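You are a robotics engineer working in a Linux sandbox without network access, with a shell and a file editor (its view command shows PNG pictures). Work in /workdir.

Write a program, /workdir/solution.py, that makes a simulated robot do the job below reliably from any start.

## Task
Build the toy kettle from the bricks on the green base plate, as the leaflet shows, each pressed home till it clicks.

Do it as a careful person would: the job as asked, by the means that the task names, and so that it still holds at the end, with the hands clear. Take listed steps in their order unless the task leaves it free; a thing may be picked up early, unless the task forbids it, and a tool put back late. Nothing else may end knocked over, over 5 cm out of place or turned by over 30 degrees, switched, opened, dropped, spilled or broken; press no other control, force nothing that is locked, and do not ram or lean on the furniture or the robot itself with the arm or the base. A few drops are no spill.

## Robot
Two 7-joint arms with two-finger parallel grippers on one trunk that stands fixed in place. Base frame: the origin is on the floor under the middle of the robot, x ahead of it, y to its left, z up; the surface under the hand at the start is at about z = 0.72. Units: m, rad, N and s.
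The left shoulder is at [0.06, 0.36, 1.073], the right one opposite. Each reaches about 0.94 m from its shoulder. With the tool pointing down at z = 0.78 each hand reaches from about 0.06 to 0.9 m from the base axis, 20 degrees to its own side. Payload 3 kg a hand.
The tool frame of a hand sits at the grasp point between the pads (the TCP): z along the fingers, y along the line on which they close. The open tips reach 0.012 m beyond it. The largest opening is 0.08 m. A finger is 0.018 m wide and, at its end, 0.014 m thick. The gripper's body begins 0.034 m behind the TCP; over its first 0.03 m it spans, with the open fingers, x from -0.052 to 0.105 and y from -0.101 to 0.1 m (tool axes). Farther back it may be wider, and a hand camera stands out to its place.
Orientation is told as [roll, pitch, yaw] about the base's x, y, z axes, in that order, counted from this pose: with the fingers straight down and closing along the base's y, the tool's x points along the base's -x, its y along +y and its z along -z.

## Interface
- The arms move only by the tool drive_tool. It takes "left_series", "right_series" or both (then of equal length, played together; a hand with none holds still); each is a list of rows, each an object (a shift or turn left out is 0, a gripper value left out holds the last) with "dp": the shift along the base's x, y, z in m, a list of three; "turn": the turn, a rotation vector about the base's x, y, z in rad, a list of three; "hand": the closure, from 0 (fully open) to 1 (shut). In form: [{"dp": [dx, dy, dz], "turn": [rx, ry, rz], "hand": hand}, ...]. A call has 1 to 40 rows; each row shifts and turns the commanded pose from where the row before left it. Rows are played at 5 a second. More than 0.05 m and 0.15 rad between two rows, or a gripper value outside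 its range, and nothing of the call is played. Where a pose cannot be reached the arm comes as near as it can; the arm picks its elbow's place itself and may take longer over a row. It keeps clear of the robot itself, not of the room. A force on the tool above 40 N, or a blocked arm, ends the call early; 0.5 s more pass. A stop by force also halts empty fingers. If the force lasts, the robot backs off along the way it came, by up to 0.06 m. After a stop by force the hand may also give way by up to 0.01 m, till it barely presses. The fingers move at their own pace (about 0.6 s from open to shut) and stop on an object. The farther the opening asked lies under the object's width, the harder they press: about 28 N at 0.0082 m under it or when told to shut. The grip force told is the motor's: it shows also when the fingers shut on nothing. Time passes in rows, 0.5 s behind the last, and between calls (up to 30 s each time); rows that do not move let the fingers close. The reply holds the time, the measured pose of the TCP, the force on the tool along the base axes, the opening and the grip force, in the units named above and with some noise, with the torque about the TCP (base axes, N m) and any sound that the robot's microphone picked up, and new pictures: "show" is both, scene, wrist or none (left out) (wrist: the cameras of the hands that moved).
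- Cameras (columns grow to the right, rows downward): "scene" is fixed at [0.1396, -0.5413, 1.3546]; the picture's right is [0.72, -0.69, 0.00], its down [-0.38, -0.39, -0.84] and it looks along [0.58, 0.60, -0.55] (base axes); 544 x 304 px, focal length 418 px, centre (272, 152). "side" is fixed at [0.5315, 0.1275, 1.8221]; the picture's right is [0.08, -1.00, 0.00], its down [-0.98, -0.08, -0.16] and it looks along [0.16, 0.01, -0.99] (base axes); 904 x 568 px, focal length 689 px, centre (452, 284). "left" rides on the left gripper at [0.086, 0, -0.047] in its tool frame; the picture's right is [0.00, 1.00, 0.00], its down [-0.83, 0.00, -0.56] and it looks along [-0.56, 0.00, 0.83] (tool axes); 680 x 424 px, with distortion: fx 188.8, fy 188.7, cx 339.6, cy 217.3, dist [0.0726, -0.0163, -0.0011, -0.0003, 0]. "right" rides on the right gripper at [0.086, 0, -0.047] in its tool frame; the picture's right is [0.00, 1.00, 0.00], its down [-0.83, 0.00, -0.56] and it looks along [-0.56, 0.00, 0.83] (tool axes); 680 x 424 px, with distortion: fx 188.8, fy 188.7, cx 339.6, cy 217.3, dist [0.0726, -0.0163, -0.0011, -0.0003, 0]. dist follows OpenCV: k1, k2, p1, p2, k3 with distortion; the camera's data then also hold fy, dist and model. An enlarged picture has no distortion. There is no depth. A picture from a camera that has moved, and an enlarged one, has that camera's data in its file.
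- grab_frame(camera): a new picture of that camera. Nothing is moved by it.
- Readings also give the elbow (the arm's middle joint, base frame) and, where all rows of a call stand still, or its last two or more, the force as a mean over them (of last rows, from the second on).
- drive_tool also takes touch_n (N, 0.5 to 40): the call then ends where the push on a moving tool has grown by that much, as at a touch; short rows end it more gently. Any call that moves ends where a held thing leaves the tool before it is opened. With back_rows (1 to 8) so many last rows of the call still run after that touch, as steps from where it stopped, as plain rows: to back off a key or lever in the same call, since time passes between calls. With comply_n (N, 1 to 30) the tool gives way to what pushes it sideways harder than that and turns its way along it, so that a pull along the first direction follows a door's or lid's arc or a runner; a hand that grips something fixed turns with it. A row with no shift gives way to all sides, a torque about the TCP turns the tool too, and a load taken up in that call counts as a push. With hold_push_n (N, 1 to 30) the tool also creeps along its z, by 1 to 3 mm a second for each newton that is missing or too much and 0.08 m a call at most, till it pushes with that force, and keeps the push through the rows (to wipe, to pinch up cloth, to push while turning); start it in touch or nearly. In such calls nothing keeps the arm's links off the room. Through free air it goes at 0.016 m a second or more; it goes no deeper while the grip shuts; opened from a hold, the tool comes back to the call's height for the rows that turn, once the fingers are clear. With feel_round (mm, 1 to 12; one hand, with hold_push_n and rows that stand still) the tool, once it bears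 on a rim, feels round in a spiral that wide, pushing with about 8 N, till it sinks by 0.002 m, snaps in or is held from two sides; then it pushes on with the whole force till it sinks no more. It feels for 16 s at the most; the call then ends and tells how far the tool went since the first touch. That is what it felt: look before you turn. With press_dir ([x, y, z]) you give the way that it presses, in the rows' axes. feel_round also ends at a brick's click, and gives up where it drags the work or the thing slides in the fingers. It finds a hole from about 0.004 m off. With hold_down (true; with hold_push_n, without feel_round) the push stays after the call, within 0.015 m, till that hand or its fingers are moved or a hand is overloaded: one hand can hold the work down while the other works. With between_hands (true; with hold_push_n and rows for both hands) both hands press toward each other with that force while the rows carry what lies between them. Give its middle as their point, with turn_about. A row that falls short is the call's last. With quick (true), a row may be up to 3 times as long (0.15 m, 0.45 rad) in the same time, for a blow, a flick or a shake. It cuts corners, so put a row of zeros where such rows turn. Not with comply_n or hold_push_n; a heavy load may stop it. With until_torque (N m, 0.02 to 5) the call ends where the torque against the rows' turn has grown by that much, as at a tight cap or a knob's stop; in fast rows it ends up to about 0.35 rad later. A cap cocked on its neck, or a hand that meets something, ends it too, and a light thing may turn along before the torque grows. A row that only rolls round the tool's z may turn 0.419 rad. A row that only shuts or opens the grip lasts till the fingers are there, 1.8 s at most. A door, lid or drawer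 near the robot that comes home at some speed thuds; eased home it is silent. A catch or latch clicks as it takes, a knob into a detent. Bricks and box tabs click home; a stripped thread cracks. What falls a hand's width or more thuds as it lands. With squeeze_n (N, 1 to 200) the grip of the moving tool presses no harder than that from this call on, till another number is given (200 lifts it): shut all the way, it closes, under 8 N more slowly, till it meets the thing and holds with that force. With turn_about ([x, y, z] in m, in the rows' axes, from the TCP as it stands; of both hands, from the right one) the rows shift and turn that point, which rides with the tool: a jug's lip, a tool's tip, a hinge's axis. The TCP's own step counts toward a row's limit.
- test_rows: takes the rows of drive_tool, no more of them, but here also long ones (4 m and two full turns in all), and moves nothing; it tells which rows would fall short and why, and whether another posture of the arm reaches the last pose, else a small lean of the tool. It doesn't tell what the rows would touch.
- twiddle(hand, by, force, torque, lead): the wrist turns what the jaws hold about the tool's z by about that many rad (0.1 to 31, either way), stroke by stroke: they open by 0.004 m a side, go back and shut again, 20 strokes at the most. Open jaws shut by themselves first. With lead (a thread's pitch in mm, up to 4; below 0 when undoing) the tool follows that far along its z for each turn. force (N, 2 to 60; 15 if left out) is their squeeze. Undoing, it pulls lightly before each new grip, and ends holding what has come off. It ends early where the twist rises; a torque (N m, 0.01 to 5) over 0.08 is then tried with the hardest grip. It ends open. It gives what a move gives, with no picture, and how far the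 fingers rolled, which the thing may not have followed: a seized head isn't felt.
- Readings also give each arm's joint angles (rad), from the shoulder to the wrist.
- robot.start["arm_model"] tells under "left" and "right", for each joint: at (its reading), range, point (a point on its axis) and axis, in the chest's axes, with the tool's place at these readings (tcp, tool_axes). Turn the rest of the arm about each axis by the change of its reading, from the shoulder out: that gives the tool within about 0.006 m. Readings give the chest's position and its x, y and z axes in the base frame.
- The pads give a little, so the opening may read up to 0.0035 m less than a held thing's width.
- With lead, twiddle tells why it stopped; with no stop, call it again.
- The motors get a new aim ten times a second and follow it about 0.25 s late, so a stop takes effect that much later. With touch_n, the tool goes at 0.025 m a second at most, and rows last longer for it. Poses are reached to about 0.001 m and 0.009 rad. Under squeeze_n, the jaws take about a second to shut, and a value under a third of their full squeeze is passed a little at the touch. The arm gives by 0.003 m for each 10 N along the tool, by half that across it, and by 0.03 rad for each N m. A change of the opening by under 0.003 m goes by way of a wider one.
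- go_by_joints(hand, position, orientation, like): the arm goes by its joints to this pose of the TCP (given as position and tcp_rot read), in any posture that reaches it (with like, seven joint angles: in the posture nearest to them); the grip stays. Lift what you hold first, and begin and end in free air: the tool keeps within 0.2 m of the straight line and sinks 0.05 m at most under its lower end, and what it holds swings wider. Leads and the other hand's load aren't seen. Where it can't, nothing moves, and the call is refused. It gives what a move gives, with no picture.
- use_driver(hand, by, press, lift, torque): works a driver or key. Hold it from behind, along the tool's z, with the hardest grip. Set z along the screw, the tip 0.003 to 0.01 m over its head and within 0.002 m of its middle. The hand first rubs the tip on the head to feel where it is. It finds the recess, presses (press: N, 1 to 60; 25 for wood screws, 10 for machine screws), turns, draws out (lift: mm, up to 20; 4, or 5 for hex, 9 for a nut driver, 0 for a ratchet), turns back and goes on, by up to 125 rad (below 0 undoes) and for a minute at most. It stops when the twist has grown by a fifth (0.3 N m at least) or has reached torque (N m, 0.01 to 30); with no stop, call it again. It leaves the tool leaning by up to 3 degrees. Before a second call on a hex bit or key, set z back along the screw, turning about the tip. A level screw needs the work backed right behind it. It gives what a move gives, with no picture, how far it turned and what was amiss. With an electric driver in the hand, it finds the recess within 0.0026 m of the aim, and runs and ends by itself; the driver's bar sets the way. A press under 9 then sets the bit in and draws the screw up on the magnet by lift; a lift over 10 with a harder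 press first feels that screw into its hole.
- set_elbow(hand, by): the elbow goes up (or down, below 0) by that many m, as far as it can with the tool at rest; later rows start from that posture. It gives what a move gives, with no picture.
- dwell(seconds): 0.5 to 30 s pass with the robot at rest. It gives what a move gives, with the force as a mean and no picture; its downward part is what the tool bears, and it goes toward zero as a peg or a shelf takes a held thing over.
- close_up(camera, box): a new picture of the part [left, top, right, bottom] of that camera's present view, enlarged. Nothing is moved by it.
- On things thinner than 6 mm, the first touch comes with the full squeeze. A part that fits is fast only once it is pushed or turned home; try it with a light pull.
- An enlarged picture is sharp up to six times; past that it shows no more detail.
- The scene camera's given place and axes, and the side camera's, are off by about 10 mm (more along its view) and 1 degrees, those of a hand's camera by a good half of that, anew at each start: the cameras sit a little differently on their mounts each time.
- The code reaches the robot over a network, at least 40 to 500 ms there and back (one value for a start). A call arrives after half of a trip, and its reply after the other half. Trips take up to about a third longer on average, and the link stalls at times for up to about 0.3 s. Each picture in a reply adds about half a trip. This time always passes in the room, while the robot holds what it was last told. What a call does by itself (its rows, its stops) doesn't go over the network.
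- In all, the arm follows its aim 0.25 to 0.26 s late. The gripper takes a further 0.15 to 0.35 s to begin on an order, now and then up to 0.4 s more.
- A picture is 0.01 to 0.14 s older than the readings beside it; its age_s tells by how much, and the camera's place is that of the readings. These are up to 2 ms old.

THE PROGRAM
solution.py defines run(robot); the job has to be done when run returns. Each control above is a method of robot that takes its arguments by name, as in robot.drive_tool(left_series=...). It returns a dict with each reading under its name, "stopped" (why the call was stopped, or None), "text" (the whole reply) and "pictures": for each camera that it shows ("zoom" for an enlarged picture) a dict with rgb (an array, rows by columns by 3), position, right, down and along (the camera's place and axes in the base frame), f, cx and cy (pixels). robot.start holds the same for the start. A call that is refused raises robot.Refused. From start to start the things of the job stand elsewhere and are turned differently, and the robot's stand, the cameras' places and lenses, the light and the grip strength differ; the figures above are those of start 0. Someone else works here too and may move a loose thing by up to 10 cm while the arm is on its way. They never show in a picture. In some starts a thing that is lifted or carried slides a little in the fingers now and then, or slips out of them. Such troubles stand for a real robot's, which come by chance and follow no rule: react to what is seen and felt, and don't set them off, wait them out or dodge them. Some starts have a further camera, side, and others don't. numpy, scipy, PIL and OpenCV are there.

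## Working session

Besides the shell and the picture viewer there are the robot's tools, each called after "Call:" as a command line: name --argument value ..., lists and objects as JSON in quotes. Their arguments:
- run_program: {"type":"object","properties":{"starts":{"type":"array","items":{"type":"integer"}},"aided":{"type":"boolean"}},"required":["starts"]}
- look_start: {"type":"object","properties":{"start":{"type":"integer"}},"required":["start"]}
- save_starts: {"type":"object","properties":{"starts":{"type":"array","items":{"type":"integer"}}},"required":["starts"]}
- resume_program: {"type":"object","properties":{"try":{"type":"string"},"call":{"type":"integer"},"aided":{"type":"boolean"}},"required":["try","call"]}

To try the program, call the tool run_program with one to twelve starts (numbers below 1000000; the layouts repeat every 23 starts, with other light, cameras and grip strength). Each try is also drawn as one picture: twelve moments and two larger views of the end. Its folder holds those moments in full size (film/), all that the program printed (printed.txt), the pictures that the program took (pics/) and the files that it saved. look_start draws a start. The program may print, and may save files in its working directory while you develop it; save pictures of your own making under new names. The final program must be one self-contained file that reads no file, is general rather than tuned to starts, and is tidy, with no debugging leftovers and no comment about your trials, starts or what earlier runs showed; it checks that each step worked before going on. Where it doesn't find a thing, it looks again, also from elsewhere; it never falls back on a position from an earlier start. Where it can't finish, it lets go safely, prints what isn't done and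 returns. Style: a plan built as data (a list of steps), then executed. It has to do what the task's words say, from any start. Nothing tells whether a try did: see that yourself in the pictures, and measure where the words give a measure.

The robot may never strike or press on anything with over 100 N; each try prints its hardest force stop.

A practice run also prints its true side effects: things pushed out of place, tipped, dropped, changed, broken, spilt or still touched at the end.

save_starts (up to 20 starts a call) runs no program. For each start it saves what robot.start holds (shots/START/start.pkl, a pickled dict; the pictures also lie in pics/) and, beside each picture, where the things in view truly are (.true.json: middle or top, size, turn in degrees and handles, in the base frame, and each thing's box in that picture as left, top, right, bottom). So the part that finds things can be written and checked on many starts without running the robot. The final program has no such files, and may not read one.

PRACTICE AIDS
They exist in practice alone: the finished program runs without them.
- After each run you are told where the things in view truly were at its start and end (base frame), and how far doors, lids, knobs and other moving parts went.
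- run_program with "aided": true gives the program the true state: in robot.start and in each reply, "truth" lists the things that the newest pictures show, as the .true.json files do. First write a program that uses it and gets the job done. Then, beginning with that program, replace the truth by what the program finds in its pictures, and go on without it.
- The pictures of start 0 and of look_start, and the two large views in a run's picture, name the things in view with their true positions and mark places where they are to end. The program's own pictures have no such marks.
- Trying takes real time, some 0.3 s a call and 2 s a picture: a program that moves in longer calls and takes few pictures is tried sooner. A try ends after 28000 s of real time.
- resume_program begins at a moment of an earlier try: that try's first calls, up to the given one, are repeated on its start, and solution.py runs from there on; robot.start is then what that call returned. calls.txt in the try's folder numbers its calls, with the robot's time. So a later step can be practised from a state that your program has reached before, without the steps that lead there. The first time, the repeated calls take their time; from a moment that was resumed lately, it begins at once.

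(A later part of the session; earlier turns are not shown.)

Call:
run_program --starts '[64,65,66,67,68,69,70,71,72,73,74,75]' --aided true

```text
start 64: the program ran to its end; ended at 935 s after 524 calls; force stops 1, the hardest at 40 N; side effects: none; picture: runs/027_start64/film.png
truly, at the start (base frame, m): green base plate middle [0.746, 0.114, 0.725], turned -92.0 degrees; red two-by-six brick middle [0.787, -0.251, 0.732], turned -57.0 degrees; red two-by-eight brick middle [0.768, 0.336, 0.732], turned -88.0 degrees; white two-by-two brick middle [0.786, -0.054, 0.732], turned 101.0 degrees; red two-by-two sloped brick middle [0.921, 0.403, 0.732], turned -77.0 degrees; red two-by-two sloped brick middle [0.867, 0.252, 0.732], turned 118.0 degrees; red two-by-two sloped brick middle [0.838, 0.319, 0.732], turned -72.0 degrees; yellow two-by-two building plate middle [0.743, -0.136, 0.725], turned -71.0 degrees; blue one-by-two brick middle [0.673, 0.371, 0.732], turned 103.0 degrees; blue one-by-two brick middle [0.702, 0.444, 0.732], turned 128.0 degrees; blue two-by-four arch brick middle [0.63, -0.087, 0.732], turned -72.0 degrees; yellow two-by-two building plate middle [0.654, 0.312, 0.725], turned 109.0 degrees
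truly, at the end (base frame, m): green base plate middle [0.749, 0.125, 0.725], turned -89.0 degrees; red two-by-six brick middle [0.749, 0.141, 0.738], turned -89.0 degrees; red two-by-eight brick middle [0.749, 0.125, 0.757], turned -89.0 degrees; white two-by-two brick middle [0.749, 0.141, 0.776], turned 91.0 degrees; red two-by-two sloped brick middle [0.75, 0.077, 0.776], turned 91.0 degrees; red two-by-two sloped brick middle [0.749, 0.173, 0.777], turned 91.0 degrees; red two-by-two sloped brick middle [0.75, 0.109, 0.777], turned -89.0 degrees; yellow two-by-two building plate middle [0.749, 0.141, 0.789], turned -89.0 degrees; blue one-by-two brick middle [0.749, 0.165, 0.796], turned -179.0 degrees; blue one-by-two brick middle [0.75, 0.117, 0.796], turned 1.0 degrees; blue two-by-four arch brick middle [0.749, 0.141, 0.815], turned -89.0 degrees; yellow two-by-two building plate middle [0.75, 0.061, 0.789], turned 91.0 degrees
! bring the parts and the plate within reach: the yellow xtwo plate is not where it was
The kettle is built.

start 65: the program did not end by itself; ended at 16124 s after 10721 calls; force stops 1, the hardest at 40 N; side effects: none; picture: runs/027_start65/film.png
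truly, at the start (base frame, m): green base plate middle [0.777, 0.09, 0.725], turned -60.0 degrees; red two-by-six brick middle [0.759, -0.288, 0.732], turned -71.0 degrees; red two-by-eight brick middle [0.753, 0.306, 0.732], turned -87.0 degrees; white two-by-two brick middle [0.864, -0.116, 0.732], turned 86.0 degrees; red two-by-two sloped brick middle [0.938, 0.415, 0.732], turned -89.0 degrees; red two-by-two sloped brick middle [0.816, 0.229, 0.732], turned 89.0 degrees; red two-by-two sloped brick middle [0.82, 0.359, 0.732], turned -70.0 degrees; yellow two-by-two building plate middle [0.692, -0.038, 0.725], turned -75.0 degrees; blue one-by-two brick middle [0.698, 0.343, 0.732], turned 80.0 degrees; blue one-by-two brick middle [0.634, 0.351, 0.732], turned 68.0 degrees; blue two-by-four arch brick middle [0.768, -0.091, 0.732], turned -103.0 degrees; yellow two-by-two building plate middle [0.623, 0.282, 0.725], turned 89.0 degrees
truly, at the end (base frame, m): green base plate middle [0.73, 0.111, 0.725], turned -60.0 degrees; red two-by-six brick middle [0.722, 0.125, 0.738], turned -60.0 degrees; red two-by-eight brick middle [0.73, 0.111, 0.757], turned -60.0 degrees; white two-by-two brick middle [0.722, 0.125, 0.777], turned 30.0 degrees; red two-by-two sloped brick middle [0.809, 0.435, 0.732], turned -90.0 degrees; red two-by-two sloped brick middle [0.759, 0.261, 0.726], turned 89.0 degrees; red two-by-two sloped brick middle [0.82, 0.359, 0.732], turned -70.0 degrees; yellow two-by-two building plate middle [0.692, -0.038, 0.725], turned -75.0 degrees; blue one-by-two brick middle [0.698, 0.343, 0.732], turned 80.0 degrees; blue one-by-two brick middle [0.634, 0.351, 0.732], turned 68.0 degrees; blue two-by-four arch brick middle [0.626,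 -0.029, 0.732], turned -90.0 degrees; yellow two-by-two building plate middle [0.623, 0.282, 0.725], turned 89.0 degrees; toy kettle leaflet middle [1.049, 0.058, 0.853], turned -106.0 degrees
! set the red sloped at column 2: the parts do not get within reach
! set the red sloped at column 2: the parts do not get within reach
! set the red sloped at column 2: the parts do not get within reach
! set the red sloped at column 2: the parts do not get within reach
! set the red sloped at column 2: the parts do not get within reach

start 66: the program ran to its end; ended at 1073 s after 522 calls; force stops 0; side effects: none; picture: runs/027_start66/film.png
truly, at the start (base frame, m): green base plate middle [0.769, 0.037, 0.725], turned -100.0 degrees; red two-by-six brick middle [0.811, -0.263, 0.732], turned -80.0 degrees; red two-by-eight brick middle [0.758, 0.354, 0.732], turned -74.0 degrees; white two-by-two brick middle [0.791, -0.113, 0.732], turned 109.0 degrees; red two-by-two sloped brick middle [0.935, 0.303, 0.732], turned -107.0 degrees; red two-by-two sloped brick middle [0.753, 0.229, 0.732], turned 62.0 degrees; red two-by-two sloped brick middle [0.879, 0.308, 0.732], turned -61.0 degrees; yellow two-by-two building plate middle [0.686, -0.15, 0.725], turned -85.0 degrees; blue one-by-two brick middle [0.693, 0.371, 0.732], turned 116.0 degrees; blue one-by-two brick middle [0.704, 0.457, 0.732], turned 98.0 degrees; blue two-by-four arch brick middle [0.634, -0.048, 0.732], turned -78.0 degrees; yellow two-by-two building plate middle [0.669, 0.224, 0.725], turned 73.0 degrees
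truly, at the end (base frame, m): green base plate middle [0.737, 0.059, 0.725], turned -101.0 degrees; red two-by-six brick middle [0.74, 0.075, 0.738], turned -101.0 degrees; red two-by-eight brick middle [0.737, 0.059, 0.757], turned -101.0 degrees; white two-by-two brick middle [0.74, 0.075, 0.776], turned 79.0 degrees; red two-by-two sloped brick middle [0.728, 0.012, 0.776], turned 79.0 degrees; red two-by-two sloped brick middle [0.746, 0.106, 0.776], turned 79.0 degrees; red two-by-two sloped brick middle [0.734, 0.044, 0.777], turned -101.0 degrees; yellow two-by-two building plate middle [0.74, 0.075, 0.789], turned -101.0 degrees; blue one-by-two brick middle [0.745, 0.099, 0.796], turned -11.0 degrees; blue one-by-two brick middle [0.745, 0.155, 0.732], turned -11.0 degrees; blue two-by-four arch brick middle [0.628, -0.076, 0.732], turned -90.0 degrees; yellow two-by-two building plate middle [0.669, 0.224, 0.725], turned 73.0 degrees
! bring the parts and the plate within reach: the red xsix is not where it was
! set the yellow xtwo plate at column 4: the model is not where it was
! set the blue one-by-two at column 6: the blue one-by-two is not where it was
! set the blue one-by-two at column 6: the blue one-by-two is not where it was
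! set the blue one-by-two at column 6: the blue one-by-two is not where it was
! set the blue one-by-two at column 6: the blue one-by-two is not where it was
! set the blue one-by-two at column 6: the blue one-by-two cannot be reached
! set the blue one-by-two at column 6: the blue one-by-two cannot be reached
! set the blue one-by-two at column 6: the blue one-by-two cannot be reached
! set the blue one-by-two at column 6: the blue one-by-two is not where it was
Not done: set the blue one-by-two at column 6; set the yellow xtwo plate at column 9; set the blue arch at col

start 67: the program ran to its end; ended at 1880 s after 1201 calls; force stops 1, the hardest at 40 N; side effects: none; picture: runs/027_start67/film.png
truly, at the start (base frame, m): green base plate middle [0.781, 0.106, 0.725], turned -84.0 degrees; red two-by-six brick middle [0.768, -0.275, 0.732], turned -95.0 degrees; red two-by-eight brick middle [0.755, 0.423, 0.732], turned -114.0 degrees; white two-by-two brick middle [0.864, -0.116, 0.732], turned 106.0 degrees; red two-by-two sloped brick middle [0.856, 0.454, 0.732], turned -97.0 degrees; red two-by-two sloped brick middle [0.828, 0.24, 0.732], turned 101.0 degrees; red two-by-two sloped brick middle [0.734, 0.238, 0.732], turned -80.0 degrees; yellow two-by-two building plate middle [0.638, -0.034, 0.725], turned -87.0 degrees; blue one-by-two brick middle [0.771, 0.3, 0.732], turned 78.0 degrees; blue one-by-two brick middle [0.616, 0.314, 0.732], turned 106.0 degrees; blue two-by-four arch brick middle [0.746, -0.125, 0.732], turned -107.0 degrees; yellow two-by-two building plate middle [0.677, 0.226, 0.725], turned 130.0 degrees
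truly, at the end (base frame, m): green base plate middle [0.753, 0.117, 0.725], turned -84.0 degrees; red two-by-six brick middle [0.751, 0.133, 0.738], turned -84.0 degrees; red two-by-eight brick middle [0.753, 0.117, 0.757], turned -84.0 degrees; white two-by-two brick middle [0.673, 0.081, 0.736], turned 93.0 degrees; red two-by-two sloped brick middle [0.806, 0.521, 0.732], turned -114.0 degrees; red two-by-two sloped brick middle [0.828, 0.24, 0.732], turned 101.0 degrees; red two-by-two sloped brick middle [0.749, 0.24, 0.732], turned -90.0 degrees; yellow two-by-two building plate middle [0.638, -0.034, 0.725], turned -87.0 degrees; blue one-by-two brick middle [0.771, 0.3, 0.732], turned 78.0 degrees; blue one-by-two brick middle [0.616, 0.314, 0.732], turned 106.0 degrees; blue two-by-four arch brick middle [0.7, -0.073, 0.732], turned -111.0 degrees; yellow two-by-two building plate middle [0.677, 0.226, 0.725], turned 130.0 degrees
! set the white xtwo at column 4: the white xtwo is nowhere to be seen
! set the white xtwo at column 4: the white xtwo is nowhere to be seen
! set the white xtwo at column 4: the white xtwo is nowhere to be seen
! set the white xtwo at column 4: the white xtwo is nowhere to be seen
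! set the white xtwo at column 4: the white xtwo is nowhere to be seen
! set the white xtwo at column 4: the white xtwo is nowhere to be seen
! set the white xtwo at column 4: the white xtwo is nowhere to be seen
Not done: set the white xtwo at column 4; set the red sloped at column 2; set the red sloped at column 6; set

start 68: the program ran to its end; ended at 17233 s after 9522 calls; force stops 0; side effects: none; picture: runs/027_start68/film.png
truly, at the start (base frame, m): green base plate middle [0.754, 0.096, 0.725], turned -66.0 degrees; red two-by-six brick middle [0.766, -0.268, 0.732], turned -61.0 degrees; red two-by-eight brick middle [0.761, 0.369, 0.732], turned -90.0 degrees; white two-by-two brick middle [0.847, -0.11, 0.732], turned 69.0 degrees; red two-by-two sloped brick middle [0.934, 0.382, 0.732], turned -111.0 degrees; red two-by-two sloped brick middle [0.842, 0.241, 0.732], turned 97.0 degrees; red two-by-two sloped brick middle [0.844, 0.388, 0.732], turned -75.0 degrees; yellow two-by-two building plate middle [0.708, -0.157, 0.725], turned -68.0 degrees; blue one-by-two brick middle [0.626, 0.288, 0.732], turned 58.0 degrees; blue one-by-two brick middle [0.714, 0.486, 0.732], turned 65.0 degrees; blue two-by-four arch brick middle [0.746, -0.086, 0.732], turned -105.0 degrees; yellow two-by-two building plate middle [0.689, 0.316, 0.725], turned 77.0 degrees
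truly, at the end (base frame, m): green base plate middle [0.752, 0.095, 0.725], turned -65.0 degrees; red two-by-six brick middle [0.745, 0.11, 0.738], turned -65.0 degrees; red two-by-eight brick middle [0.692, 0.203, 0.736], turned 22.0 degrees; white two-by-two brick middle [0.629, -0.045, 0.732], turned 67.0 degrees; red two-by-two sloped brick middle [0.946, 0.34, 0.732], turned -42.0 degrees; red two-by-two sloped brick middle [0.809, 0.241, 0.732], turned 90.0 degrees; red two-by-two sloped brick middle [0.844, 0.388, 0.732], turned -75.0 degrees; yellow two-by-two building plate middle [0.665, -0.12, 0.725], turned -67.0 degrees; blue one-by-two brick middle [0.626, 0.288, 0.732], turned 58.0 degrees; blue one-by-two brick middle [0.714, 0.486, 0.732], turned 65.0 degrees; blue two-by-four arch brick middle [0.713, -0.045, 0.732], turned 180.0 degrees; yellow two-by-two building plate middle [0.689, 0.316, 0.725], turned 77.0 degrees
! bring the parts and the plate within reach: the fingers missed the red sloped
! set the red xeight at column 2: the parts do not get within reach
! set the red xeight at column 2: the part slipped out of the fingers
! set the red xeight at column 2: the part slipped out of the fingers
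! set the red xeight at column 2: the part slipped out of the fingers
! set the red xeight at column 2: the parts do not get within reach
! set the red xeight at column 2: the parts do not get within reach
! set the red xeight at column 2: the part slipped out of the fingers
Not done: set the red xeight at column 2; set the white xtwo at column 4; set the red sloped at column 2; set

start 69: the program ran to its end; ended at 2268 s after 1474 calls; force stops 0; side effects: none; picture: runs/027_start69/film.png
truly, at the start (base frame, m): green base plate middle [0.742, 0.093, 0.725], turned -98.0 degrees; red two-by-six brick middle [0.798, -0.287, 0.732], turned -96.0 degrees; red two-by-eight brick middle [0.769, 0.264, 0.732], turned -79.0 degrees; white two-by-two brick middle [0.856, -0.145, 0.732], turned 112.0 degrees; red two-by-two sloped brick middle [0.778, 0.471, 0.732], turned -94.0 degrees; red two-by-two sloped brick middle [0.855, 0.261, 0.732], turned 124.0 degrees; red two-by-two sloped brick middle [0.848, 0.336, 0.732], turned -83.0 degrees; yellow two-by-two building plate middle [0.792, -0.166, 0.725], turned -67.0 degrees; blue one-by-two brick middle [0.633, 0.334, 0.732], turned 84.0 degrees; blue one-by-two brick middle [0.614, 0.421, 0.732], turned 73.0 degrees; blue two-by-four arch brick middle [0.763, -0.081, 0.732], turned -54.0 degrees; yellow two-by-two building plate middle [0.679, 0.292, 0.725], turned 86.0 degrees
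truly, at the end (base frame, m): green base plate middle [0.741, 0.09, 0.725], turned -98.0 degrees; red two-by-six brick middle [0.743, 0.106, 0.738], turned -98.0 degrees; red two-by-eight brick middle [0.741, 0.09, 0.757], turned -98.0 degrees; white two-by-two brick middle [0.739, 0.074, 0.777], turned -8.0 degrees; red two-by-two sloped brick middle [0.75, 0.174, 0.732], turned -98.0 degrees; red two-by-two sloped brick middle [0.798, 0.39, 0.732], turned 113.0 degrees; red two-by-two sloped brick middle [0.734, 0.043, 0.776], turned -98.0 degrees; yellow two-by-two building plate middle [0.655, -0.134, 0.725], turned -68.0 degrees; blue one-by-two brick middle [0.633, 0.334, 0.732], turned 84.0 degrees; blue one-by-two brick middle [0.614, 0.421, 0.732], turned 73.0 degrees; blue two-by-four arch brick middle [0.705, -0.06, 0.732], turned -68.0 degrees; yellow two-by-two building plate middle [0.679, 0.292, 0.725], turned 86.0 degrees
! set the red sloped at column 6: the red sloped is nowhere to be seen
! set the red sloped at column 6: the red sloped is nowhere to be seen
! set the red sloped at column 6: the red sloped is nowhere to be seen
! set the red sloped at column 6: the red sloped is nowhere to be seen
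! set the red sloped at column 6: the red sloped is nowhere to be seen
! set the red sloped at column 6: the red sloped is nowhere to be seen
! set the red sloped at column 6: the red sloped is nowhere to be seen
Not done: set the red sloped at column 6; set the yellow xtwo plate at column 4; set the red sloped at column

start 70: the program did not end by itself; ended at 17757 s after 9861 calls; force stops 0; side effects: none; picture: runs/027_start70/film.png
truly, at the start (base frame, m): green base plate middle [0.748, 0.081, 0.725], turned -125.0 degrees; red two-by-six brick middle [0.658, -0.236, 0.732], turned -56.0 degrees; red two-by-eight brick middle [0.743, 0.408, 0.732], turned -101.0 degrees; white two-by-two brick middle [0.744, -0.071, 0.732], turned 106.0 degrees; red two-by-two sloped brick middle [0.914, 0.39, 0.732], turned -57.0 degrees; red two-by-two sloped brick middle [0.814, 0.231, 0.732], turned 122.0 degrees; red two-by-two sloped brick middle [0.824, 0.397, 0.732], turned -103.0 degrees; yellow two-by-two building plate middle [0.708, -0.135, 0.725], turned -85.0 degrees; blue one-by-two brick middle [0.642, 0.373, 0.732], turned 97.0 degrees; blue one-by-two brick middle [0.687, 0.464, 0.732], turned 80.0 degrees; blue two-by-four arch brick middle [0.89, -0.079, 0.732], turned -78.0 degrees; yellow two-by-two building plate middle [0.666, 0.275, 0.725], turned 90.0 degrees
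truly, at the end (base frame, m): green base plate middle [0.747, 0.084, 0.725], turned -124.0 degrees; red two-by-six brick middle [0.756, 0.097, 0.738], turned -124.0 degrees; red two-by-eight brick middle [0.725, 0.241, 0.736], turned -113.0 degrees; white two-by-two brick middle [0.653, -0.015, 0.732], turned 112.0 degrees; red two-by-two sloped brick middle [0.809, 0.331, 0.732], turned -45.0 degrees; red two-by-two sloped brick middle [0.814, 0.231, 0.732], turned 122.0 degrees; red two-by-two sloped brick middle [0.824, 0.397, 0.732], turned -103.0 degrees; yellow two-by-two building plate middle [0.676, -0.077, 0.725], turned -68.0 degrees; blue one-by-two brick middle [0.642, 0.373, 0.732], turned 97.0 degrees; blue one-by-two brick middle [0.687, 0.464, 0.732], turned 80.0 degrees; blue two-by-four arch brick middle [0.64, 0.136, 0.732], turned -68.0 degrees; yellow two-by-two building plate middle [0.666, 0.275, 0.725], turned 90.0 degrees; toy kettle leaflet middle [1.049, -0.028, 0.853], turned -92.0 degrees
! set the red xeight at column 2: the parts do not get within reach
! set the red xeight at column 2: the parts do not get within reach
! set the red xeight at column 2: the parts do not get within reach
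! set the red xeight at column 2: the parts do not get within reach

start 71: the program ran to its end; ended at 948 s after 600 calls; force stops 1, the hardest at 40 N; side effects: none; picture: runs/027_start71/film.png
truly, at the start (base frame, m): green base plate middle [0.786, 0.051, 0.725], turned -89.0 degrees; red two-by-six brick middle [0.845, -0.194, 0.732], turned -66.0 degrees; red two-by-eight brick middle [0.755, 0.314, 0.732], turned -108.0 degrees; white two-by-two brick middle [0.773, -0.087, 0.732], turned 52.0 degrees; red two-by-two sloped brick middle [0.938, 0.323, 0.732], turned -77.0 degrees; red two-by-two sloped brick middle [0.739, 0.201, 0.732], turned 119.0 degrees; red two-by-two sloped brick middle [0.855, 0.34, 0.732], turned -92.0 degrees; yellow two-by-two building plate middle [0.654, -0.105, 0.725], turned -118.0 degrees; blue one-by-two brick middle [0.72, 0.428, 0.732], turned 60.0 degrees; blue one-by-two brick middle [0.644, 0.35, 0.732], turned 120.0 degrees; blue two-by-four arch brick middle [0.663, -0.013, 0.732], turned -97.0 degrees; yellow two-by-two building plate middle [0.659, 0.212, 0.725], turned 68.0 degrees
truly, at the end (base frame, m): green base plate middle [0.655, 0.112, 0.725], turned -89.0 degrees; red two-by-six brick middle [0.654, 0.128, 0.738], turned -89.0 degrees; red two-by-eight brick middle [0.655, 0.112, 0.757], turned -89.0 degrees; white two-by-two brick middle [0.654, 0.128, 0.777], turned 91.0 degrees; red two-by-two sloped brick middle [0.946, 0.288, 0.732], turned -79.0 degrees; red two-by-two sloped brick middle [0.653, 0.159, 0.777], turned 91.0 degrees; red two-by-two sloped brick middle [0.855, 0.059, 0.726], turned -3.0 degrees; yellow two-by-two building plate middle [0.654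, -0.105, 0.725], turned -118.0 degrees; blue one-by-two brick middle [0.72, 0.428, 0.732], turned 60.0 degrees; blue one-by-two brick middle [0.644, 0.35, 0.732], turned 120.0 degrees; blue two-by-four arch brick middle [0.606, -0.03, 0.732], turned -90.0 degrees; yellow two-by-two building plate middle [0.654, 0.24, 0.725], turned 67.0 degrees
! bring the parts and the plate within reach: the fingers missed the red sloped
! bring the parts and the plate within reach: the fingers missed the red sloped
! set the red sloped at column 6: a part that fell by the model cannot be reached
! set the red sloped at column 6: a part that fell by the model cannot be reached
! set the red sloped at column 6: a part that fell by the model cannot be reached
! set the red sloped at column 6: a part that fell by the model cannot be reached
! set the red sloped at column 6: a part that fell by the model cannot be reached
! set the red sloped at column 6: a part that fell by the model cannot be reached
! set the red sloped at column 6: a part that fell by the model cannot be reached
Not done: set the red sloped at column 6; set the yellow xtwo plate at column 4; set the red sloped at column

start 72: the program ran to its end; ended at 1046 s after 506 calls; force stops 1, the hardest at 40 N; side effects: none; picture: runs/027_start72/film.png
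truly, at the start (base frame, m): green base plate middle [0.784, 0.062, 0.725], turned -58.0 degrees; red two-by-six brick middle [0.7, -0.278, 0.732], turned -78.0 degrees; red two-by-eight brick middle [0.757, 0.39, 0.732], turned -112.0 degrees; white two-by-two brick middle [0.824, -0.114, 0.732], turned 72.0 degrees; red two-by-two sloped brick middle [0.888, 0.429, 0.732], turned -92.0 degrees; red two-by-two sloped brick middle [0.76, 0.192, 0.732], turned 112.0 degrees; red two-by-two sloped brick middle [0.859, 0.278, 0.732], turned -83.0 degrees; yellow two-by-two building plate middle [0.649, -0.037, 0.725], turned -104.0 degrees; blue one-by-two brick middle [0.646, 0.373, 0.732], turned 86.0 degrees; blue one-by-two brick middle [0.691, 0.462, 0.732], turned 108.0 degrees; blue two-by-four arch brick middle [0.759, -0.152, 0.732], turned -85.0 degrees; yellow two-by-two building plate middle [0.628, 0.166, 0.725], turned 106.0 degrees
truly, at the end (base frame, m): green base plate middle [0.725, 0.086, 0.725], turned -57.0 degrees; red two-by-six brick middle [0.717, 0.099, 0.738], turned -57.0 degrees; red two-by-eight brick middle [0.725, 0.086, 0.757], turned -57.0 degrees; white two-by-two brick middle [0.66, 0.044, 0.732], turned -74.0 degrees; red two-by-two sloped brick middle [0.809, 0.496, 0.732], turned -90.0 degrees; red two-by-two sloped brick middle [0.765, 0.229, 0.732], turned 118.0 degrees; red two-by-two sloped brick middle [0.808, 0.288, 0.732], turned -92.0 degrees; yellow two-by-two building plate middle [0.649, -0.037, 0.725], turned -104.0 degrees; blue one-by-two brick middle [0.646, 0.373, 0.732], turned 86.0 degrees; blue one-by-two brick middle [0.691, 0.462, 0.732], turned 108.0 degrees; blue two-by-four arch brick middle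 [0.701, -0.074, 0.732], turned -112.0 degrees; yellow two-by-two building plate middle [0.628, 0.166, 0.725], turned 106.0 degrees
! set the red xsix at column 2: the model cannot be made out
! set the red xsix at column 2: the model cannot be made out
! set the white xtwo at column 4: the white xtwo is not where it was
! set the white xtwo at column 4: the white xtwo is not where it was
! set the white xtwo at column 4: the white xtwo is not where it was
! set the white xtwo at column 4: the white xtwo is not where it was
! set the white xtwo at column 4: the white xtwo is not where it was
! set the white xtwo at column 4: the white xtwo is not where it was
! set the white xtwo at column 4: the white xtwo is not where it was
Not done: set the white xtwo at column 4; set the red sloped at column 2; set the red sloped at column 6; set

start 73: the program ran to its end; ended at 6743 s after 3758 calls; force stops 3, the hardest at 40 N; side effects: none; picture: runs/027_start73/film.png
truly, at the start (base frame, m): green base plate middle [0.75, 0.105, 0.725], turned -97.0 degrees; red two-by-six brick middle [0.676, -0.27, 0.732], turned -105.0 degrees; red two-by-eight brick middle [0.741, 0.415, 0.732], turned -96.0 degrees; white two-by-two brick middle [0.797, -0.081, 0.732], turned 111.0 degrees; red two-by-two sloped brick middle [0.886, 0.47, 0.732], turned -90.0 degrees; red two-by-two sloped brick middle [0.926, 0.299, 0.732], turned 84.0 degrees; red two-by-two sloped brick middle [0.767, 0.26, 0.732], turned -94.0 degrees; yellow two-by-two building plate middle [0.672, -0.021, 0.725], turned -58.0 degrees; blue one-by-two brick middle [0.76, 0.311, 0.732], turned 60.0 degrees; blue one-by-two brick middle [0.679, 0.393, 0.732], turned 98.0 degrees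; blue two-by-four arch brick middle [0.851, -0.009, 0.732], turned -85.0 degrees; yellow two-by-two building plate middle [0.705, 0.289, 0.725], turned 83.0 degrees
truly, at the end (base frame, m): green base plate middle [0.743, 0.104, 0.725], turned -96.0 degrees; red two-by-six brick middle [0.744, 0.12, 0.738], turned -96.0 degrees; red two-by-eight brick middle [0.743, 0.104, 0.757], turned 84.0 degrees; white two-by-two brick middle [0.744, 0.12, 0.777], turned 84.0 degrees; red two-by-two sloped brick middle [0.737, 0.056, 0.777], turned 84.0 degrees; red two-by-two sloped brick middle [0.741, 0.088, 0.776], turned -96.0 degrees; red two-by-two sloped brick middle [0.748, 0.152, 0.777], turned 84.0 degrees; yellow two-by-two building plate middle [0.736, 0.04, 0.789], turned 174.0 degrees; blue one-by-two brick middle [0.747, 0.144, 0.796], turned 174.0 degrees; blue one-by-two brick middle [0.742, 0.096, 0.796], turned -6.0 degrees; blue two-by-four arch brick middle [0.744, 0.12, 0.815], turned -96.0 degrees; yellow two-by-two building plate middle [0.744, 0.12, 0.789], turned -6.0 degrees
! bring the parts and the plate within reach: the hand met something on its way
! bring the parts and the plate within reach: the hand met something on its way
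! set the red xeight at column 2: the parts do not get within reach
! set the red sloped at column 6: the red sloped is not as it should be in the fingers
The kettle is built.

start 74: the program ran to its end; ended at 2098 s after 1239 calls; force stops 1, the hardest at 40 N; side effects: none; picture: runs/027_start74/film.png
truly, at the start (base frame, m): green base plate middle [0.818, 0.097, 0.725], turned -86.0 degrees; red two-by-six brick middle [0.671, -0.204, 0.732], turned -56.0 degrees; red two-by-eight brick middle [0.748, 0.36, 0.732], turned -76.0 degrees; white two-by-two brick middle [0.821, -0.144, 0.732], turned 102.0 degrees; red two-by-two sloped brick middle [0.927, 0.319, 0.732], turned -115.0 degrees; red two-by-two sloped brick middle [0.854, 0.297, 0.732], turned 109.0 degrees; red two-by-two sloped brick middle [0.845, 0.373, 0.732], turned -63.0 degrees; yellow two-by-two building plate middle [0.646, 0.004, 0.725], turned -105.0 degrees; blue one-by-two brick middle [0.694, 0.345, 0.732], turned 93.0 degrees; blue one-by-two brick middle [0.715, 0.483, 0.732], turned 80.0 degrees; blue two-by-four arch brick middle [0.711, -0.017, 0.732], turned -73.0 degrees; yellow two-by-two building plate middle [0.671, 0.19, 0.725], turned 122.0 degrees
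truly, at the end (base frame, m): green base plate middle [0.751, 0.126, 0.725], turned -87.0 degrees; red two-by-six brick middle [0.75, 0.142, 0.738], turned -87.0 degrees; red two-by-eight brick middle [0.751, 0.126, 0.757], turned -87.0 degrees; white two-by-two brick middle [0.752, 0.11, 0.776], turned 93.0 degrees; red two-by-two sloped brick middle [0.749, 0.174, 0.777], turned -87.0 degrees; red two-by-two sloped brick middle [0.75, 0.142, 0.776], turned 93.0 degrees; red two-by-two sloped brick middle [0.753, 0.078, 0.776], turned -87.0 degrees; yellow two-by-two building plate middle [0.642, 0.37, 0.725], turned -92.0 degrees; blue one-by-two brick middle [0.751, 0.134, 0.796], turned -177.0 degrees; blue one-by-two brick middle [0.753, 0.086, 0.796], turned 3.0 degrees; blue two-by-four arch brick middle [0.713, -0.045, 0.732], turned -67.0 degrees; yellow two-by-two building plate middle [0.752, 0.11, 0.789], turned 93.0 degrees
! set the red xsix at column 2: the part slipped out of the fingers
! set the blue one-by-two at column 6: the part slipped out of the fingers
! set the yellow xtwo plate at column 9: the yellow xtwo plate is not as it should be in the fingers
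! set the yellow xtwo plate at column 9: the hand met something on its way
! set the yellow xtwo plate at column 9: the hand met something on its way
! set the yellow xtwo plate at column 9: the hand met something on its way
! set the yellow xtwo plate at column 9: the hand met something on its way
! set the yellow xtwo plate at column 9: the hand met something on its way
! set the yellow xtwo plate at column 9: the hand met something on its way
Not done: set the yellow xtwo plate at column 9; set the blue arch at column 3; slide the model back to where

start 75: the program ran to its end; ended at 7538 s after 4531 calls; force stops 2, the hardest at 40 N; side effects: none; picture: runs/027_start75/film.png
truly, at the start (base frame, m): green base plate middle [0.808, 0.105, 0.725], turned -63.0 degrees; red two-by-six brick middle [0.763, -0.285, 0.732], turned -53.0 degrees; red two-by-eight brick middle [0.775, 0.331, 0.732], turned -91.0 degrees; white two-by-two brick middle [0.749, -0.136, 0.732], turned 115.0 degrees; red two-by-two sloped brick middle [0.88, 0.332, 0.732], turned -89.0 degrees; red two-by-two sloped brick middle [0.91, 0.262, 0.732], turned 90.0 degrees; red two-by-two sloped brick middle [0.724, 0.388, 0.732], turned -72.0 degrees; yellow two-by-two building plate middle [0.682, -0.128, 0.725], turned -83.0 degrees; blue one-by-two brick middle [0.686, 0.238, 0.732], turned 84.0 degrees; blue one-by-two brick middle [0.752, 0.459, 0.732], turned 110.0 degrees; blue two-by-four arch brick middle [0.724, -0.04, 0.732], turned -85.0 degrees; yellow two-by-two building plate middle [0.646, 0.305, 0.725], turned 76.0 degrees
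truly, at the end (base frame, m): green base plate middle [0.737, 0.134, 0.725], turned -62.0 degrees; red two-by-six brick middle [0.73, 0.148, 0.738], turned -62.0 degrees; red two-by-eight brick middle [0.738, 0.134, 0.757], turned -62.0 degrees; white two-by-two brick middle [0.73, 0.148, 0.776], turned 118.0 degrees; red two-by-two sloped brick middle [0.76, 0.092, 0.777], turned 118.0 degrees; red two-by-two sloped brick middle [0.715, 0.177, 0.777], turned 118.0 degrees; red two-by-two sloped brick middle [0.745, 0.12, 0.776], turned -62.0 degrees; yellow two-by-two building plate middle [0.768, 0.078, 0.789], turned -62.0 degrees; blue one-by-two brick middle [0.741, 0.127, 0.796], turned 28.0 degrees; blue one-by-two brick middle [0.719, 0.17, 0.796], turned 28.0 degrees; blue two-by-four arch brick middle [0.747, -0.014, 0.732], turned -90.0 degrees; yellow two-by-two building plate middle [0.73, 0.149, 0.789], turned 28.0 degrees
! bring the parts and the plate within reach: the red sloped is not where it was
! set the blue arch at column 3: the parts do not get within reach
! set the blue arch at column 3: the parts do not get within reach
! set the blue arch at column 3: the parts do not get within reach
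! set the blue arch at column 3: the parts do not get within reach
! set the blue arch at column 3: the parts do not get within reach
! set the blue arch at column 3: the parts do not get within reach
! set the blue arch at column 3: the parts do not get within reach
Not done: set the blue arch at column 3; slide the model back to where the plate lay; take the hands away
```

```bash
cd /workdir; for s in 64 65 66 67 68 69 70 71 72 73 74 75; do echo $s $(tail -1 runs/027_start$s/log.txt | cut -c1-80) $(ls runs/027_start$s | tr '\n' ' ') $(du -sh runs/027_start$s | cut -f1); done; df -h /workdir | tail -1
```

```text
64 935.1 #524 END real 1487 cpu 119 calls.txt film film.png log.txt pics printed.txt solution.py states.pkl views.pkl 79M
65 16123.9 #10721 look left v5942 f891 calls.txt film film.png log.txt pics printed.txt solution.py 1.9G
66 1072.7 #522 END real 1650 cpu 146 calls.txt film film.png log.txt pics printed.txt solution.py states.pkl views.pkl 87M
67 1880.1 #1201 END real 3497 cpu 675 calls.txt film film.png log.txt pics printed.txt solution.py states.pkl views.pkl 311M
68 17232.8 #9522 END real 26723 cpu 4496 calls.txt film film.png log.txt pics printed.txt solution.py states.pkl views.pkl 2.2G
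69 2267.6 #1474 END real 3956 cpu 633 calls.txt film film.png log.txt pics printed.txt solution.py states.pkl views.pkl 371M
70 17756.6 #9861 . l 9 {'touch_n': 5.0} [724.8 240.6 735.9] err [-0.53 -0.44 0.0 calls.txt film film.png log.txt pics printed.txt solution.py 1.8G
71 948.2 #600 END real 1621 cpu 208 calls.txt film film.png log.txt pics printed.txt solution.py states.pkl views.pkl 125M
72 1045.4 #506 END real 1580 cpu 184 calls.txt film film.png log.txt pics printed.txt solution.py states.pkl views.pkl 104M
73 6742.5 #3758 END real 10080 cpu 1625 calls.txt film film.png log.txt pics printed.txt solution.py states.pkl views.pkl 808M
74 2097.5 #1239 END real 3327 cpu 405 calls.txt film film.png log.txt pics printed.txt solution.py states.pkl views.pkl 222M
75 7537.7 #4531 END real 11512 cpu 1667 calls.txt film film.png log.txt pics printed.txt solution.py states.pkl views.pkl 930M
/dev/vda        252G   12G   70G  15% /
```

```bash
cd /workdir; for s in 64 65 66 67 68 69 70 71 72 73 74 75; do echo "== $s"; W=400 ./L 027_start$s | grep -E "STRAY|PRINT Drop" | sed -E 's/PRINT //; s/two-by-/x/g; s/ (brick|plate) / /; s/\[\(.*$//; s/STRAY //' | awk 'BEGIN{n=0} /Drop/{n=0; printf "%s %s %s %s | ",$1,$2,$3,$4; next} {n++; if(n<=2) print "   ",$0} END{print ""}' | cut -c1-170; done
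```

```text
== 64
#125 Drop 0 0.07 | #231 Drop 3 0.018 |     #282 red sloped v94..97 3s [836.07 268.2 736.05] face 4 tilt 90 q0.85 e345 
#378 Drop 7 0.018 |     #430 blue one-by-two v145..148 4s [737. 227.95 727.81] face 3 tilt 91 q0.79 e231 

== 65
#205 Drop 3 0.0 |     #268 red sloped v92..95 3s [749.44 213.28 725.89] face 5 tilt 140 q0.85 e264 
    #330 red sloped v130..133 4s [772.01 246.95 726.24] face 5 tilt 139 q0.81 e246 

== 66
#154 Drop 0 0.0 |     #209 red xsix v85..88 3s [722.64 63.09 742.48] face 0 tilt 0 q0.79 e1222 
#245 Drop 1 0.07 |     #298 red xeight v122..125 6s [750.58 147.24 750.81] face 0 tilt 18 q0.73 e1141 
#439 Drop 7 0.008 | 
== 67
#120 Drop 0 0.05 |     #173 red xsix v67..70 6s [719.55 58.83 741.89] face 0 tilt 1 q0.84 e1415 
#237 Drop 2 0.05 |     #288 white xtwo v110..113 9s None 
    #328 white xtwo v136..139 14s None 

== 68
#157 Drop 1 0.05 |     #208 red xeight v76..79 7s [795.34 178.41 735.65] face 2 tilt 90 q0.81 e761 
    #265 red xeight v107..110 6s [688.87 210.35 735.83] face 1 tilt 90 q0.80 e1358 

== 69
#110 Drop 0 0.0 |     #165 red xsix v66..69 4s [734.36 96. 741.94] face 0 tilt 0 q0.88 e1625 
#213 Drop 1 0.0 |     #264 red xeight v106..109 3s [744.06 112.98 761.04] face 0 tilt 0 q0.79 e1599 
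#359 Drop 4 0.05 |     #416 red sloped v155..158 3s None 
    #424 red sloped v159..162 4s None 

== 70
#146 Drop 1 0.07 |     #201 red xeight v72..75 7s [722.77 194.84 735.63] face 1 tilt 90 q0.76 e718 
    #256 red xeight v103..106 6s [723.78 239.61 736.23] face 1 tilt 91 q0.72 e789 

== 71
#213 Drop 2 0.0 |     #264 white xtwo v102..105 10s [732.39 61.45 780.21] face 0 tilt 0 q0.77 e485 
#286 Drop 3 0.07 | #322 Drop 4 0.03 |     #377 red sloped v150..153 3s [855.22 58.82 725.87] face 5 tilt 140 q0.82 e225 
    #449 red sloped v188..191 4s [855.01 58.66 725.88] face 5 tilt 139 q0.80 e228 

== 72
#146 Drop 0 0.008 |     #223 red xsix v95..98 4s [707.91 70.13 742.49] face 0 tilt 0 q0.75 e1079 
#256 Drop 1 0.07 | #313 Drop 2 0.0 | 
== 73
#204 Drop 1 0.07 |     #257 red xeight v96..99 6s [685.65 208.86 731.54] face 5 tilt 180 q0.79 e614 
    #320 red xeight v131..134 5s [652.03 147.99 731.22] face 5 tilt 180 q0.93 e623 
#3489 Drop 7 0.018 |     #3540 blue one-by-two v1836..1839 4s [760. 190.6 729.95] face 4 tilt 114 q0.73 e140 
    #3604 blue one-by-two v1869..1872 4s [760.73 230.08 727.81] face 3 tilt 90 q0.89 e337 

== 74
    #201 red xsix v85..88 5s [725.83 66.31 742.04] face 0 tilt 1 q0.75 e1056 
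#235 Drop 1 0.0 |     #286 red xeight v122..125 4s [755.9 140.99 760.94] face 0 tilt 0 q0.76 e1426 
#438 Drop 6 0.05 | #492 Drop 8 0.008 |     #541 blue one-by-two v192..195 2s [744.13 153.97 784.56] face 3 tilt 52 q0.81 e269 
#616 Drop 9 0.018 |     #665 yellow xtwo v241..244 5s [696.57 163.59 734.28] face 0 tilt 35 q0.50 e6 
    #726 yellow xtwo v274..277 5s [640.55 197.27 729.05] face 0 tilt 0 q0.55 e83 

== 75
#228 Drop 3 0.05 | #327 Drop 7 0.018 |     #378 blue one-by-two v129..132 4s [667.99 379.54 727.48] face 3 tilt 89 q0.81 e295 
#435 Drop 9 0.03 | #478 Drop 10 0.018 |     #527 blue arch v183..186 6s [663.09 115.31 732.02] face 5 tilt 177 q0.95 e329 
    #592 blue arch v218..221 5s [662.92 66.26 730.72] face 5 tilt 179 q0.88 e274 
```

```bash
cd /workdir && for s in 68 71; do echo "== $s"; W=190 ./L 027_start$s 0 215 | grep -B9 "fingers missed" | grep -E "take|touch_n|\. [lr] 2 |PRINT"; done; echo == 73; W=230 ./L 027_start73 0 200 | grep -B7 "met something" | grep -vE "look|inspect"; echo == 74;  W=230 ./L 027_start74 726 900 | grep -B6 -m2 "met something" | grep -vE "look|inspect"
```

```text
== 68
#105 take left <red sloped bri [935.28 382.34 719.73] -110.4 q0.86> <grip c11.7 [0. 0. 25.14] sw[42. 20. -0.] y-83 o49>
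#110 . l 7 {'touch_n': 5.0} [934.9 381.4 744.9] err [0.39 -0.08 0.03] [-0.01 -0. 0.07] F [-0.8, 0.3, 0.9] o49.0 
#111 . l 2 [937.9 380.3 757.1] err [3.39 -1.18 12.23] [-0.44 -0.94 -0.01] F [-1.9, -0.6, 16.4] o16.4 
#111 PRINT Setback while trying to bring the parts and the plate within reach: the fingers missed the red sloped brick
== 71
#112 take left <red sloped bri [937.96 323.29 719.37] -76.1 q0.85> <grip c9.9 [-0. -9.8 21.4] sw[44. -11. 0.] y-94 o46>
#116 . l 7 {'touch_n': 5.0} [929. 320.2 741.6] err [0.54 -0.25 0.83] [0.04 0.12 -0.42] F [-0.3, 0.5, -0.9] o46.2 
#117 . l 2 [931. 321. 748.8] err [2.54 0.55 8.03] [-0.24 -0.48 -0.19] F [1.1, 1.9, 9.7] o21.1 
#117 PRINT Setback while trying to bring the parts and the plate within reach: the fingers missed the red sloped brick
#127 take left <red sloped bri [939.09 304.14 719.37] -66.4 q0.89> <grip c11.9 [-0. -9.8 26.3] sw[35. -19. 0.] y-96 o49>
#131 . l 7 {'touch_n': 5.0} [930.2 300.1 746.2] err [-0.28 0.12 0.53] [-0.09 -0.02 -0.17] F [0.0, -0.1, 0.9] o49.3 
#132 . l 2 [932.2 299.8 753.] err [1.72 -0.18 7.33] [0.04 -0.53 0.28] F [1.5, 0.8, 8.2] o11.5 
#132 PRINT Setback while trying to bring the parts and the plate within reach: the fingers missed the red sloped brick
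== 73
#132 -> [<red sloped bri [926.43 298.73 719.83] 84.3 q0.93>] 
#133 . l 3 [917.1 298.6 764.2] err [0.42 -1.11 0.2] [0.08 0.26 0.16] F [-0.6, -0.1, 0.3] o40.8 
#134 . l 7 {'touch_n': 5.0} [914.9 299.5 735.7] err [-1.78 -0.21 -0.9] [0.08 0.26 0.16] F [-0.7, 0.4, 0.6] o40.8 
#135 . l 2 [914.9 299.7 735.8] err [-1.78 -0.01 -0.8] [0.13 0.26 -0.33] F [-0.4, -0.4, -0.1] o30.9 
#135 lay left [808. 510. 719.83] 90.0
#136 . l 17 [815. 478.5 776.8] err [18.56 -31.5 7.01] [0.25 -0.08 -1.27] F [0.9, 0.2, 0.2] o30.9 the left forearm leant on something, up to 66 N stopped in row 13 (left hand): the arm was blocked (forearm on something outside)
#136 PRINT Setback while trying to bring the parts and the plate within reach: the hand met something on its way
#136 recover
#137 . l 5 [813.3 478.1 776.6] err [-1.7 -0.4 -55.2] [-0.05 0.06 0.09] F [-0.9, 0.9, -0.6] o30.9 the left forearm leant on something, up to 26 N stopped in row 2 (left hand): the arm was blocked (forearm on something outside)
#137 PRINT Setback while trying to bring the parts and the plate within reach: the hand met something on its way
== 74
#794 -> [<yellow two-by- [662.93 390.32 730.23] 179.3 q0.88>] 
#795 . l 4 [664. 390.3 749.6] err [1.06 0.16 -0.93] [-0.02 0.14 0.11] F [-0.2, 0.9, -0.8] o41.9 stops so far: 1, the hardest at 40 N
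#796 . l 4 {'touch_n': 5.0} [662.6 390.1 735.9] err [-0.34 -0.17 -0.03] [-0.02 0.14 0.11] F [1.1, 0.3, 0.4] o41.9 stops so far: 1, the hardest at 40 N
#797 . l 2 [662.6 390.1 735.9] err [-0.34 -0.17 -0.03] [-0.02 0.14 0.11] F [0.2, -0.6, -0.6] o31.0 stops so far: 1, the hardest at 40 N
#797 lay left [659.24 390. 736.49] 180.0
#798 . l 19 [662. 388.1 736.4] err [8. -1.9 -36.28] [1.58 64.22 -0.28] F [-0.9, 0.3, -0.7] o31.0 the left forearm leant on something, up to 47 N stops so far: 2, the hardest at 40 N stopped in row 1 (left hand): the arm was blocke
#798 PRINT Setback while trying to set the yellow two-by-two plate at column 9: the hand met something on its way
#798 recover
#799 . l 5 [661.3 389. 740.5] err [-0.7 0.9 -50.9] [0.11 -0. -0.04] F [0.5, -0.3, 0.5] o31.0 the left forearm leant on something, up to 16 N stops so far: 3, the hardest at 40 N stopped in row 2 (left hand): the arm was blocked
#799 PRINT Setback while trying to set the yellow two-by-two plate at column 9: the hand met something on its way
```

```bash
cd /workdir && echo == 66; W=200 ./L 027_start66 452 490 | grep -vE "\. [lr] |inspect|SNAP|measure_model" | head -40; echo == 72; W=200 ./L 027_start72 146 200 | grep -vE "\. [lr] |inspect|SNAP" | head -30;  W=200 ./L 027_start72 313 400 | grep -E -A3 "take" | grep -vE "\. [lr] |inspect|SNAP" | head
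```

```text
== 66
#454 seat <blue one-by-tw c2>
#455 aim_at <green base pla [736.83 60.04 720.2] -100.9 q0.00> <red two-by-six [739.85 75.76 726.6] -100.9 q0.00> <red two-by-eig [736.83 60.04 745.8] -100.9 q0.00> <white two-by-t [739.85 75.76 765.]
#456 look left v164 f373
#456 fit blue one-b q0.75 [0.18 -0.31 -0.02]
#456 fit blue one-b q0.81 [0.11 -0.7 -0.77]
#456 PRINT model 0.73
#456 -> [736.89 60.08 720.2] -100.8
#456 -> rel [-0.14 4.24 36.09] rot [0.09 0.17 0.07] held [1.72 0.23 21.42] [0.02 -0. -0.01]
#457 aim_at <blue one-by-tw [744.41 99.36 784.2] -100.8 q0.00>
#458 look left v165 f604
#458 fit blue one-b q0.91 [0.12 0.12 -0.01]
#458 fit blue one-b q0.92 [0.11 0.07 -0.33]
#458 PRINT model 0.78
#458 -> [736.97 59.96 720.2] -100.8
#458 -> rel [-3.61 0.87 15.88] rot [0.05 0.25 0.09] held [1.86 0.32 21.43] [0.07 0.08 -0.04]
#463 PRINT seat blue one-by-two brick True 0.28
#467 look left v166 f477
#467 PRINT model 0.73
#467 -> [737.7 59.22 720.2] -100.9
#467 PRINT stands blue one-by-two brick 0.88 [-0.14 -0.35 -0.07]
#467 build <blue one-by-tw c5>
#467 search_fallen 0
#467 search_fallen 1
#467 take left <blue one-by-tw [746.97 152.22 720.2] 79.2 q0.70> <grip c1.3 [1.8 -0. 17.04] sw[0. 12. -0.] y180 o42>
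#469 look left v167 f597
#469 -> [] 
#469 PRINT Setback while trying to set the blue one-by-two brick at column 6: the blue one-by-two brick is not where it was
#469 recover
#471 refind_model
#473 look left v168 f387
#474 look left v169 f521
#474 PRINT model 0.74
#474 -> [737.98 59.11 720.2] -100.9
#474 -> [0. -0. 0.] 
#474 build <blue one-by-tw c5>
#476 look left v170 f294
#477 look left v171 f1151
#477 -> [<blue one-by-tw [747.21 151.86 720.2] 79.3 q0.71>] 
#477 search_fallen 0
#477 search_fallen 1
== 72
#146 PRINT Drop 0 0.008
#148 PRINT Setback while trying to set the red two-by-six brick at column 2: dropped
#148 recover
#150 refind_model
#152 look left v57 f391
#152 sight_plate
#154 look left v58 f292
#154 -> <green base pla [727.88 82.61 717.96] 122.1 q0.57> 
#156 look left v59 f390
#156 sight_plate
#158 look left v60 f292
#158 -> <green base pla [727.58 82.7 718.] 122.0 q0.57> 
#160 look left v61 f390
#160 sight_plate
#162 look left v62 f293
#162 -> <green base pla [727.69 82.55 718.06] 122.1 q0.57> 
#162 PRINT Setback while trying to set the red two-by-six brick at column 2: the model cannot be made out
#162 recover
#162 refind_model
#164 look left v63 f390
#164 sight_plate
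#166 look left v64 f291
#166 -> <green base pla [727.56 82.53 718.01] 122.1 q0.57> 
#168 look left v65 f389
#168 sight_plate
#170 look left v66 f293
#170 -> <green base pla [727.51 82.68 718.15] 122.1 q0.57> 
#172 look left v67 f390
#172 sight_plate
#174 look left v68 f290
#344 take left <white two-by-t [661.93 46.7 719.99] 15.3 q0.57> <grip c0.0 [0. 0. 15.4] sw[0. -0. 0.] y0 o42>
--
#358 take left <white two-by-t [661.56 46.39 719.99] 15.3 q0.58> <grip c0.0 [0. 0. 15.4] sw[0. -0. 0.] y0 o42>
--
#389 take left <white two-by-t [661.56 46.61 719.99] 15.3 q0.56> <grip c0.0 [0. 0. 15.4] sw[0. -0. 0.] y0 o42>
```

```bash
cd /workdir && grep -h "leant" runs/*/log.txt | wc -l; grep -l "leant" runs/02[5-7]*/log.txt; grep -E "^ *[0-9.]+ #(12[89]|13[0-9]|14[0-3]) " runs/027_start73/log.txt | grep -E "take|\. l|tuck" | sed -E 's/ +/ /g; s/err .* o[0-9]/ o/' | cut -c1-150; grep -E "^ *[0-9.]+ #(78[5-9]|79[0-8]) " runs/027_start74/log.txt | grep -E "take|\. l|tuck" | sed -E 's/ +/ /g; s/err .* o[0-9]/ o/' | cut -c1-150; ls runs/027_start74/film | head -20
```

```text
23
runs/026_start57/log.txt
runs/027_start73/log.txt
runs/027_start74/log.txt
 247.4 #128 . l 2 [809.7 435. 738.1]  o0.8 el0.40/0.05 
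 248.9 #129 . l 4 [806.5 435.7 794.2]  o0.8 el0.40/0.06 
 248.9 #130 take left <red sloped bri [926.84 299.1 719.83] 84.0 q0.75> <grip c5.3 [ 0. 9.8 16.77] sw[-28. 0. 0.] y90 o42>
 252.0 #131 . l 7 [919.8 302. 791.3]  o0.8 el0.34/0.06 
 254.1 #133 . l 3 [917.1 298.6 764.2]  o0.8 el0.34/0.03 
 256.2 #134 . l 7 {'touch_n': 5.0} [914.9 299.5 735.7]  o0.8 el0.34/0.15 
 257.8 #135 . l 2 [914.9 299.7 735.8]  o0.9 el0.34/0.13 
 261.1 #136 . l 17 [815. 478.5 776.8]  o0.9 el0.44/0.18 the left forearm leant on something, up to 66 N stopped in row 13 (left hand): the arm was blo
 262.1 #137 . l 5 [813.3 478.1 776.6]  o0.9 el0.44/0.18 the left forearm leant on something, up to 26 N stopped in row 2 (left hand): the arm was bloc
 263.9 #138 . l 5 [814.6 477.7 831.4]  o0.9 el0.44/0.18 the left forearm leant on something, up to 21 N
 271.2 #139 . l 33 [661.2 391.7 938.7]  o0.9 el0.31/0.15 
1359.9 #785 . l 13 [625. 328. 861.2]  o0.1 el0.20/0.00 stops so far: 1, the hardest at 40 N
1363.5 #787 . l 14 [590.6 395.9 861.1]  o0.1 el0.31/0.16 stops so far: 1, the hardest at 40 N
1367.0 #789 . l 14 [635. 458. 862.5]  o0.1 el0.37/0.08 stops so far: 1, the hardest at 40 N
1370.6 #791 . l 14 [713.4 440.3 862.3]  o0.1 el0.39/0.03 stops so far: 1, the hardest at 40 N
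1370.6 #792 take left <yellow two-by- [663.47 390.06 730.27] 179.7 q0.87> <grip c1.7 [ 0. 0. -5.7] sw[ -0. -20. 0.] y0 o42>
1379.2 #793 . l 11 [663.3 388.8 791.2]  o1.9 el0.37/0.03 stops so far: 1, the hardest at 40 N
1381.8 #795 . l 4 [664. 390.3 749.6]  o1.9 el0.37/0.04 stops so far: 1, the hardest at 40 N
1383.2 #796 . l 4 {'touch_n': 5.0} [662.6 390.1 735.9]  o1.9 el0.37/0.03 stops so far: 1, the hardest at 40 N
1384.8 #797 . l 2 [662.6 390.1 735.9]  o1.0 el0.37/0.03 stops so far: 1, the hardest at 40 N
1386.3 #798 . l 19 [662. 388.1 736.4]  o1.0 el0.45/0.42 the left forearm leant on something, up to 47 N stops so far: 2, the hardest at 40 N stopped i
00_0s.png
01_58s.png
02_111s.png
03_182s.png
04_292s.png
05_449s.png
06_739s.png
07_914s.png
08_1128s.png
09_1389s.png
10_1710s.png
11_2098s.png
```

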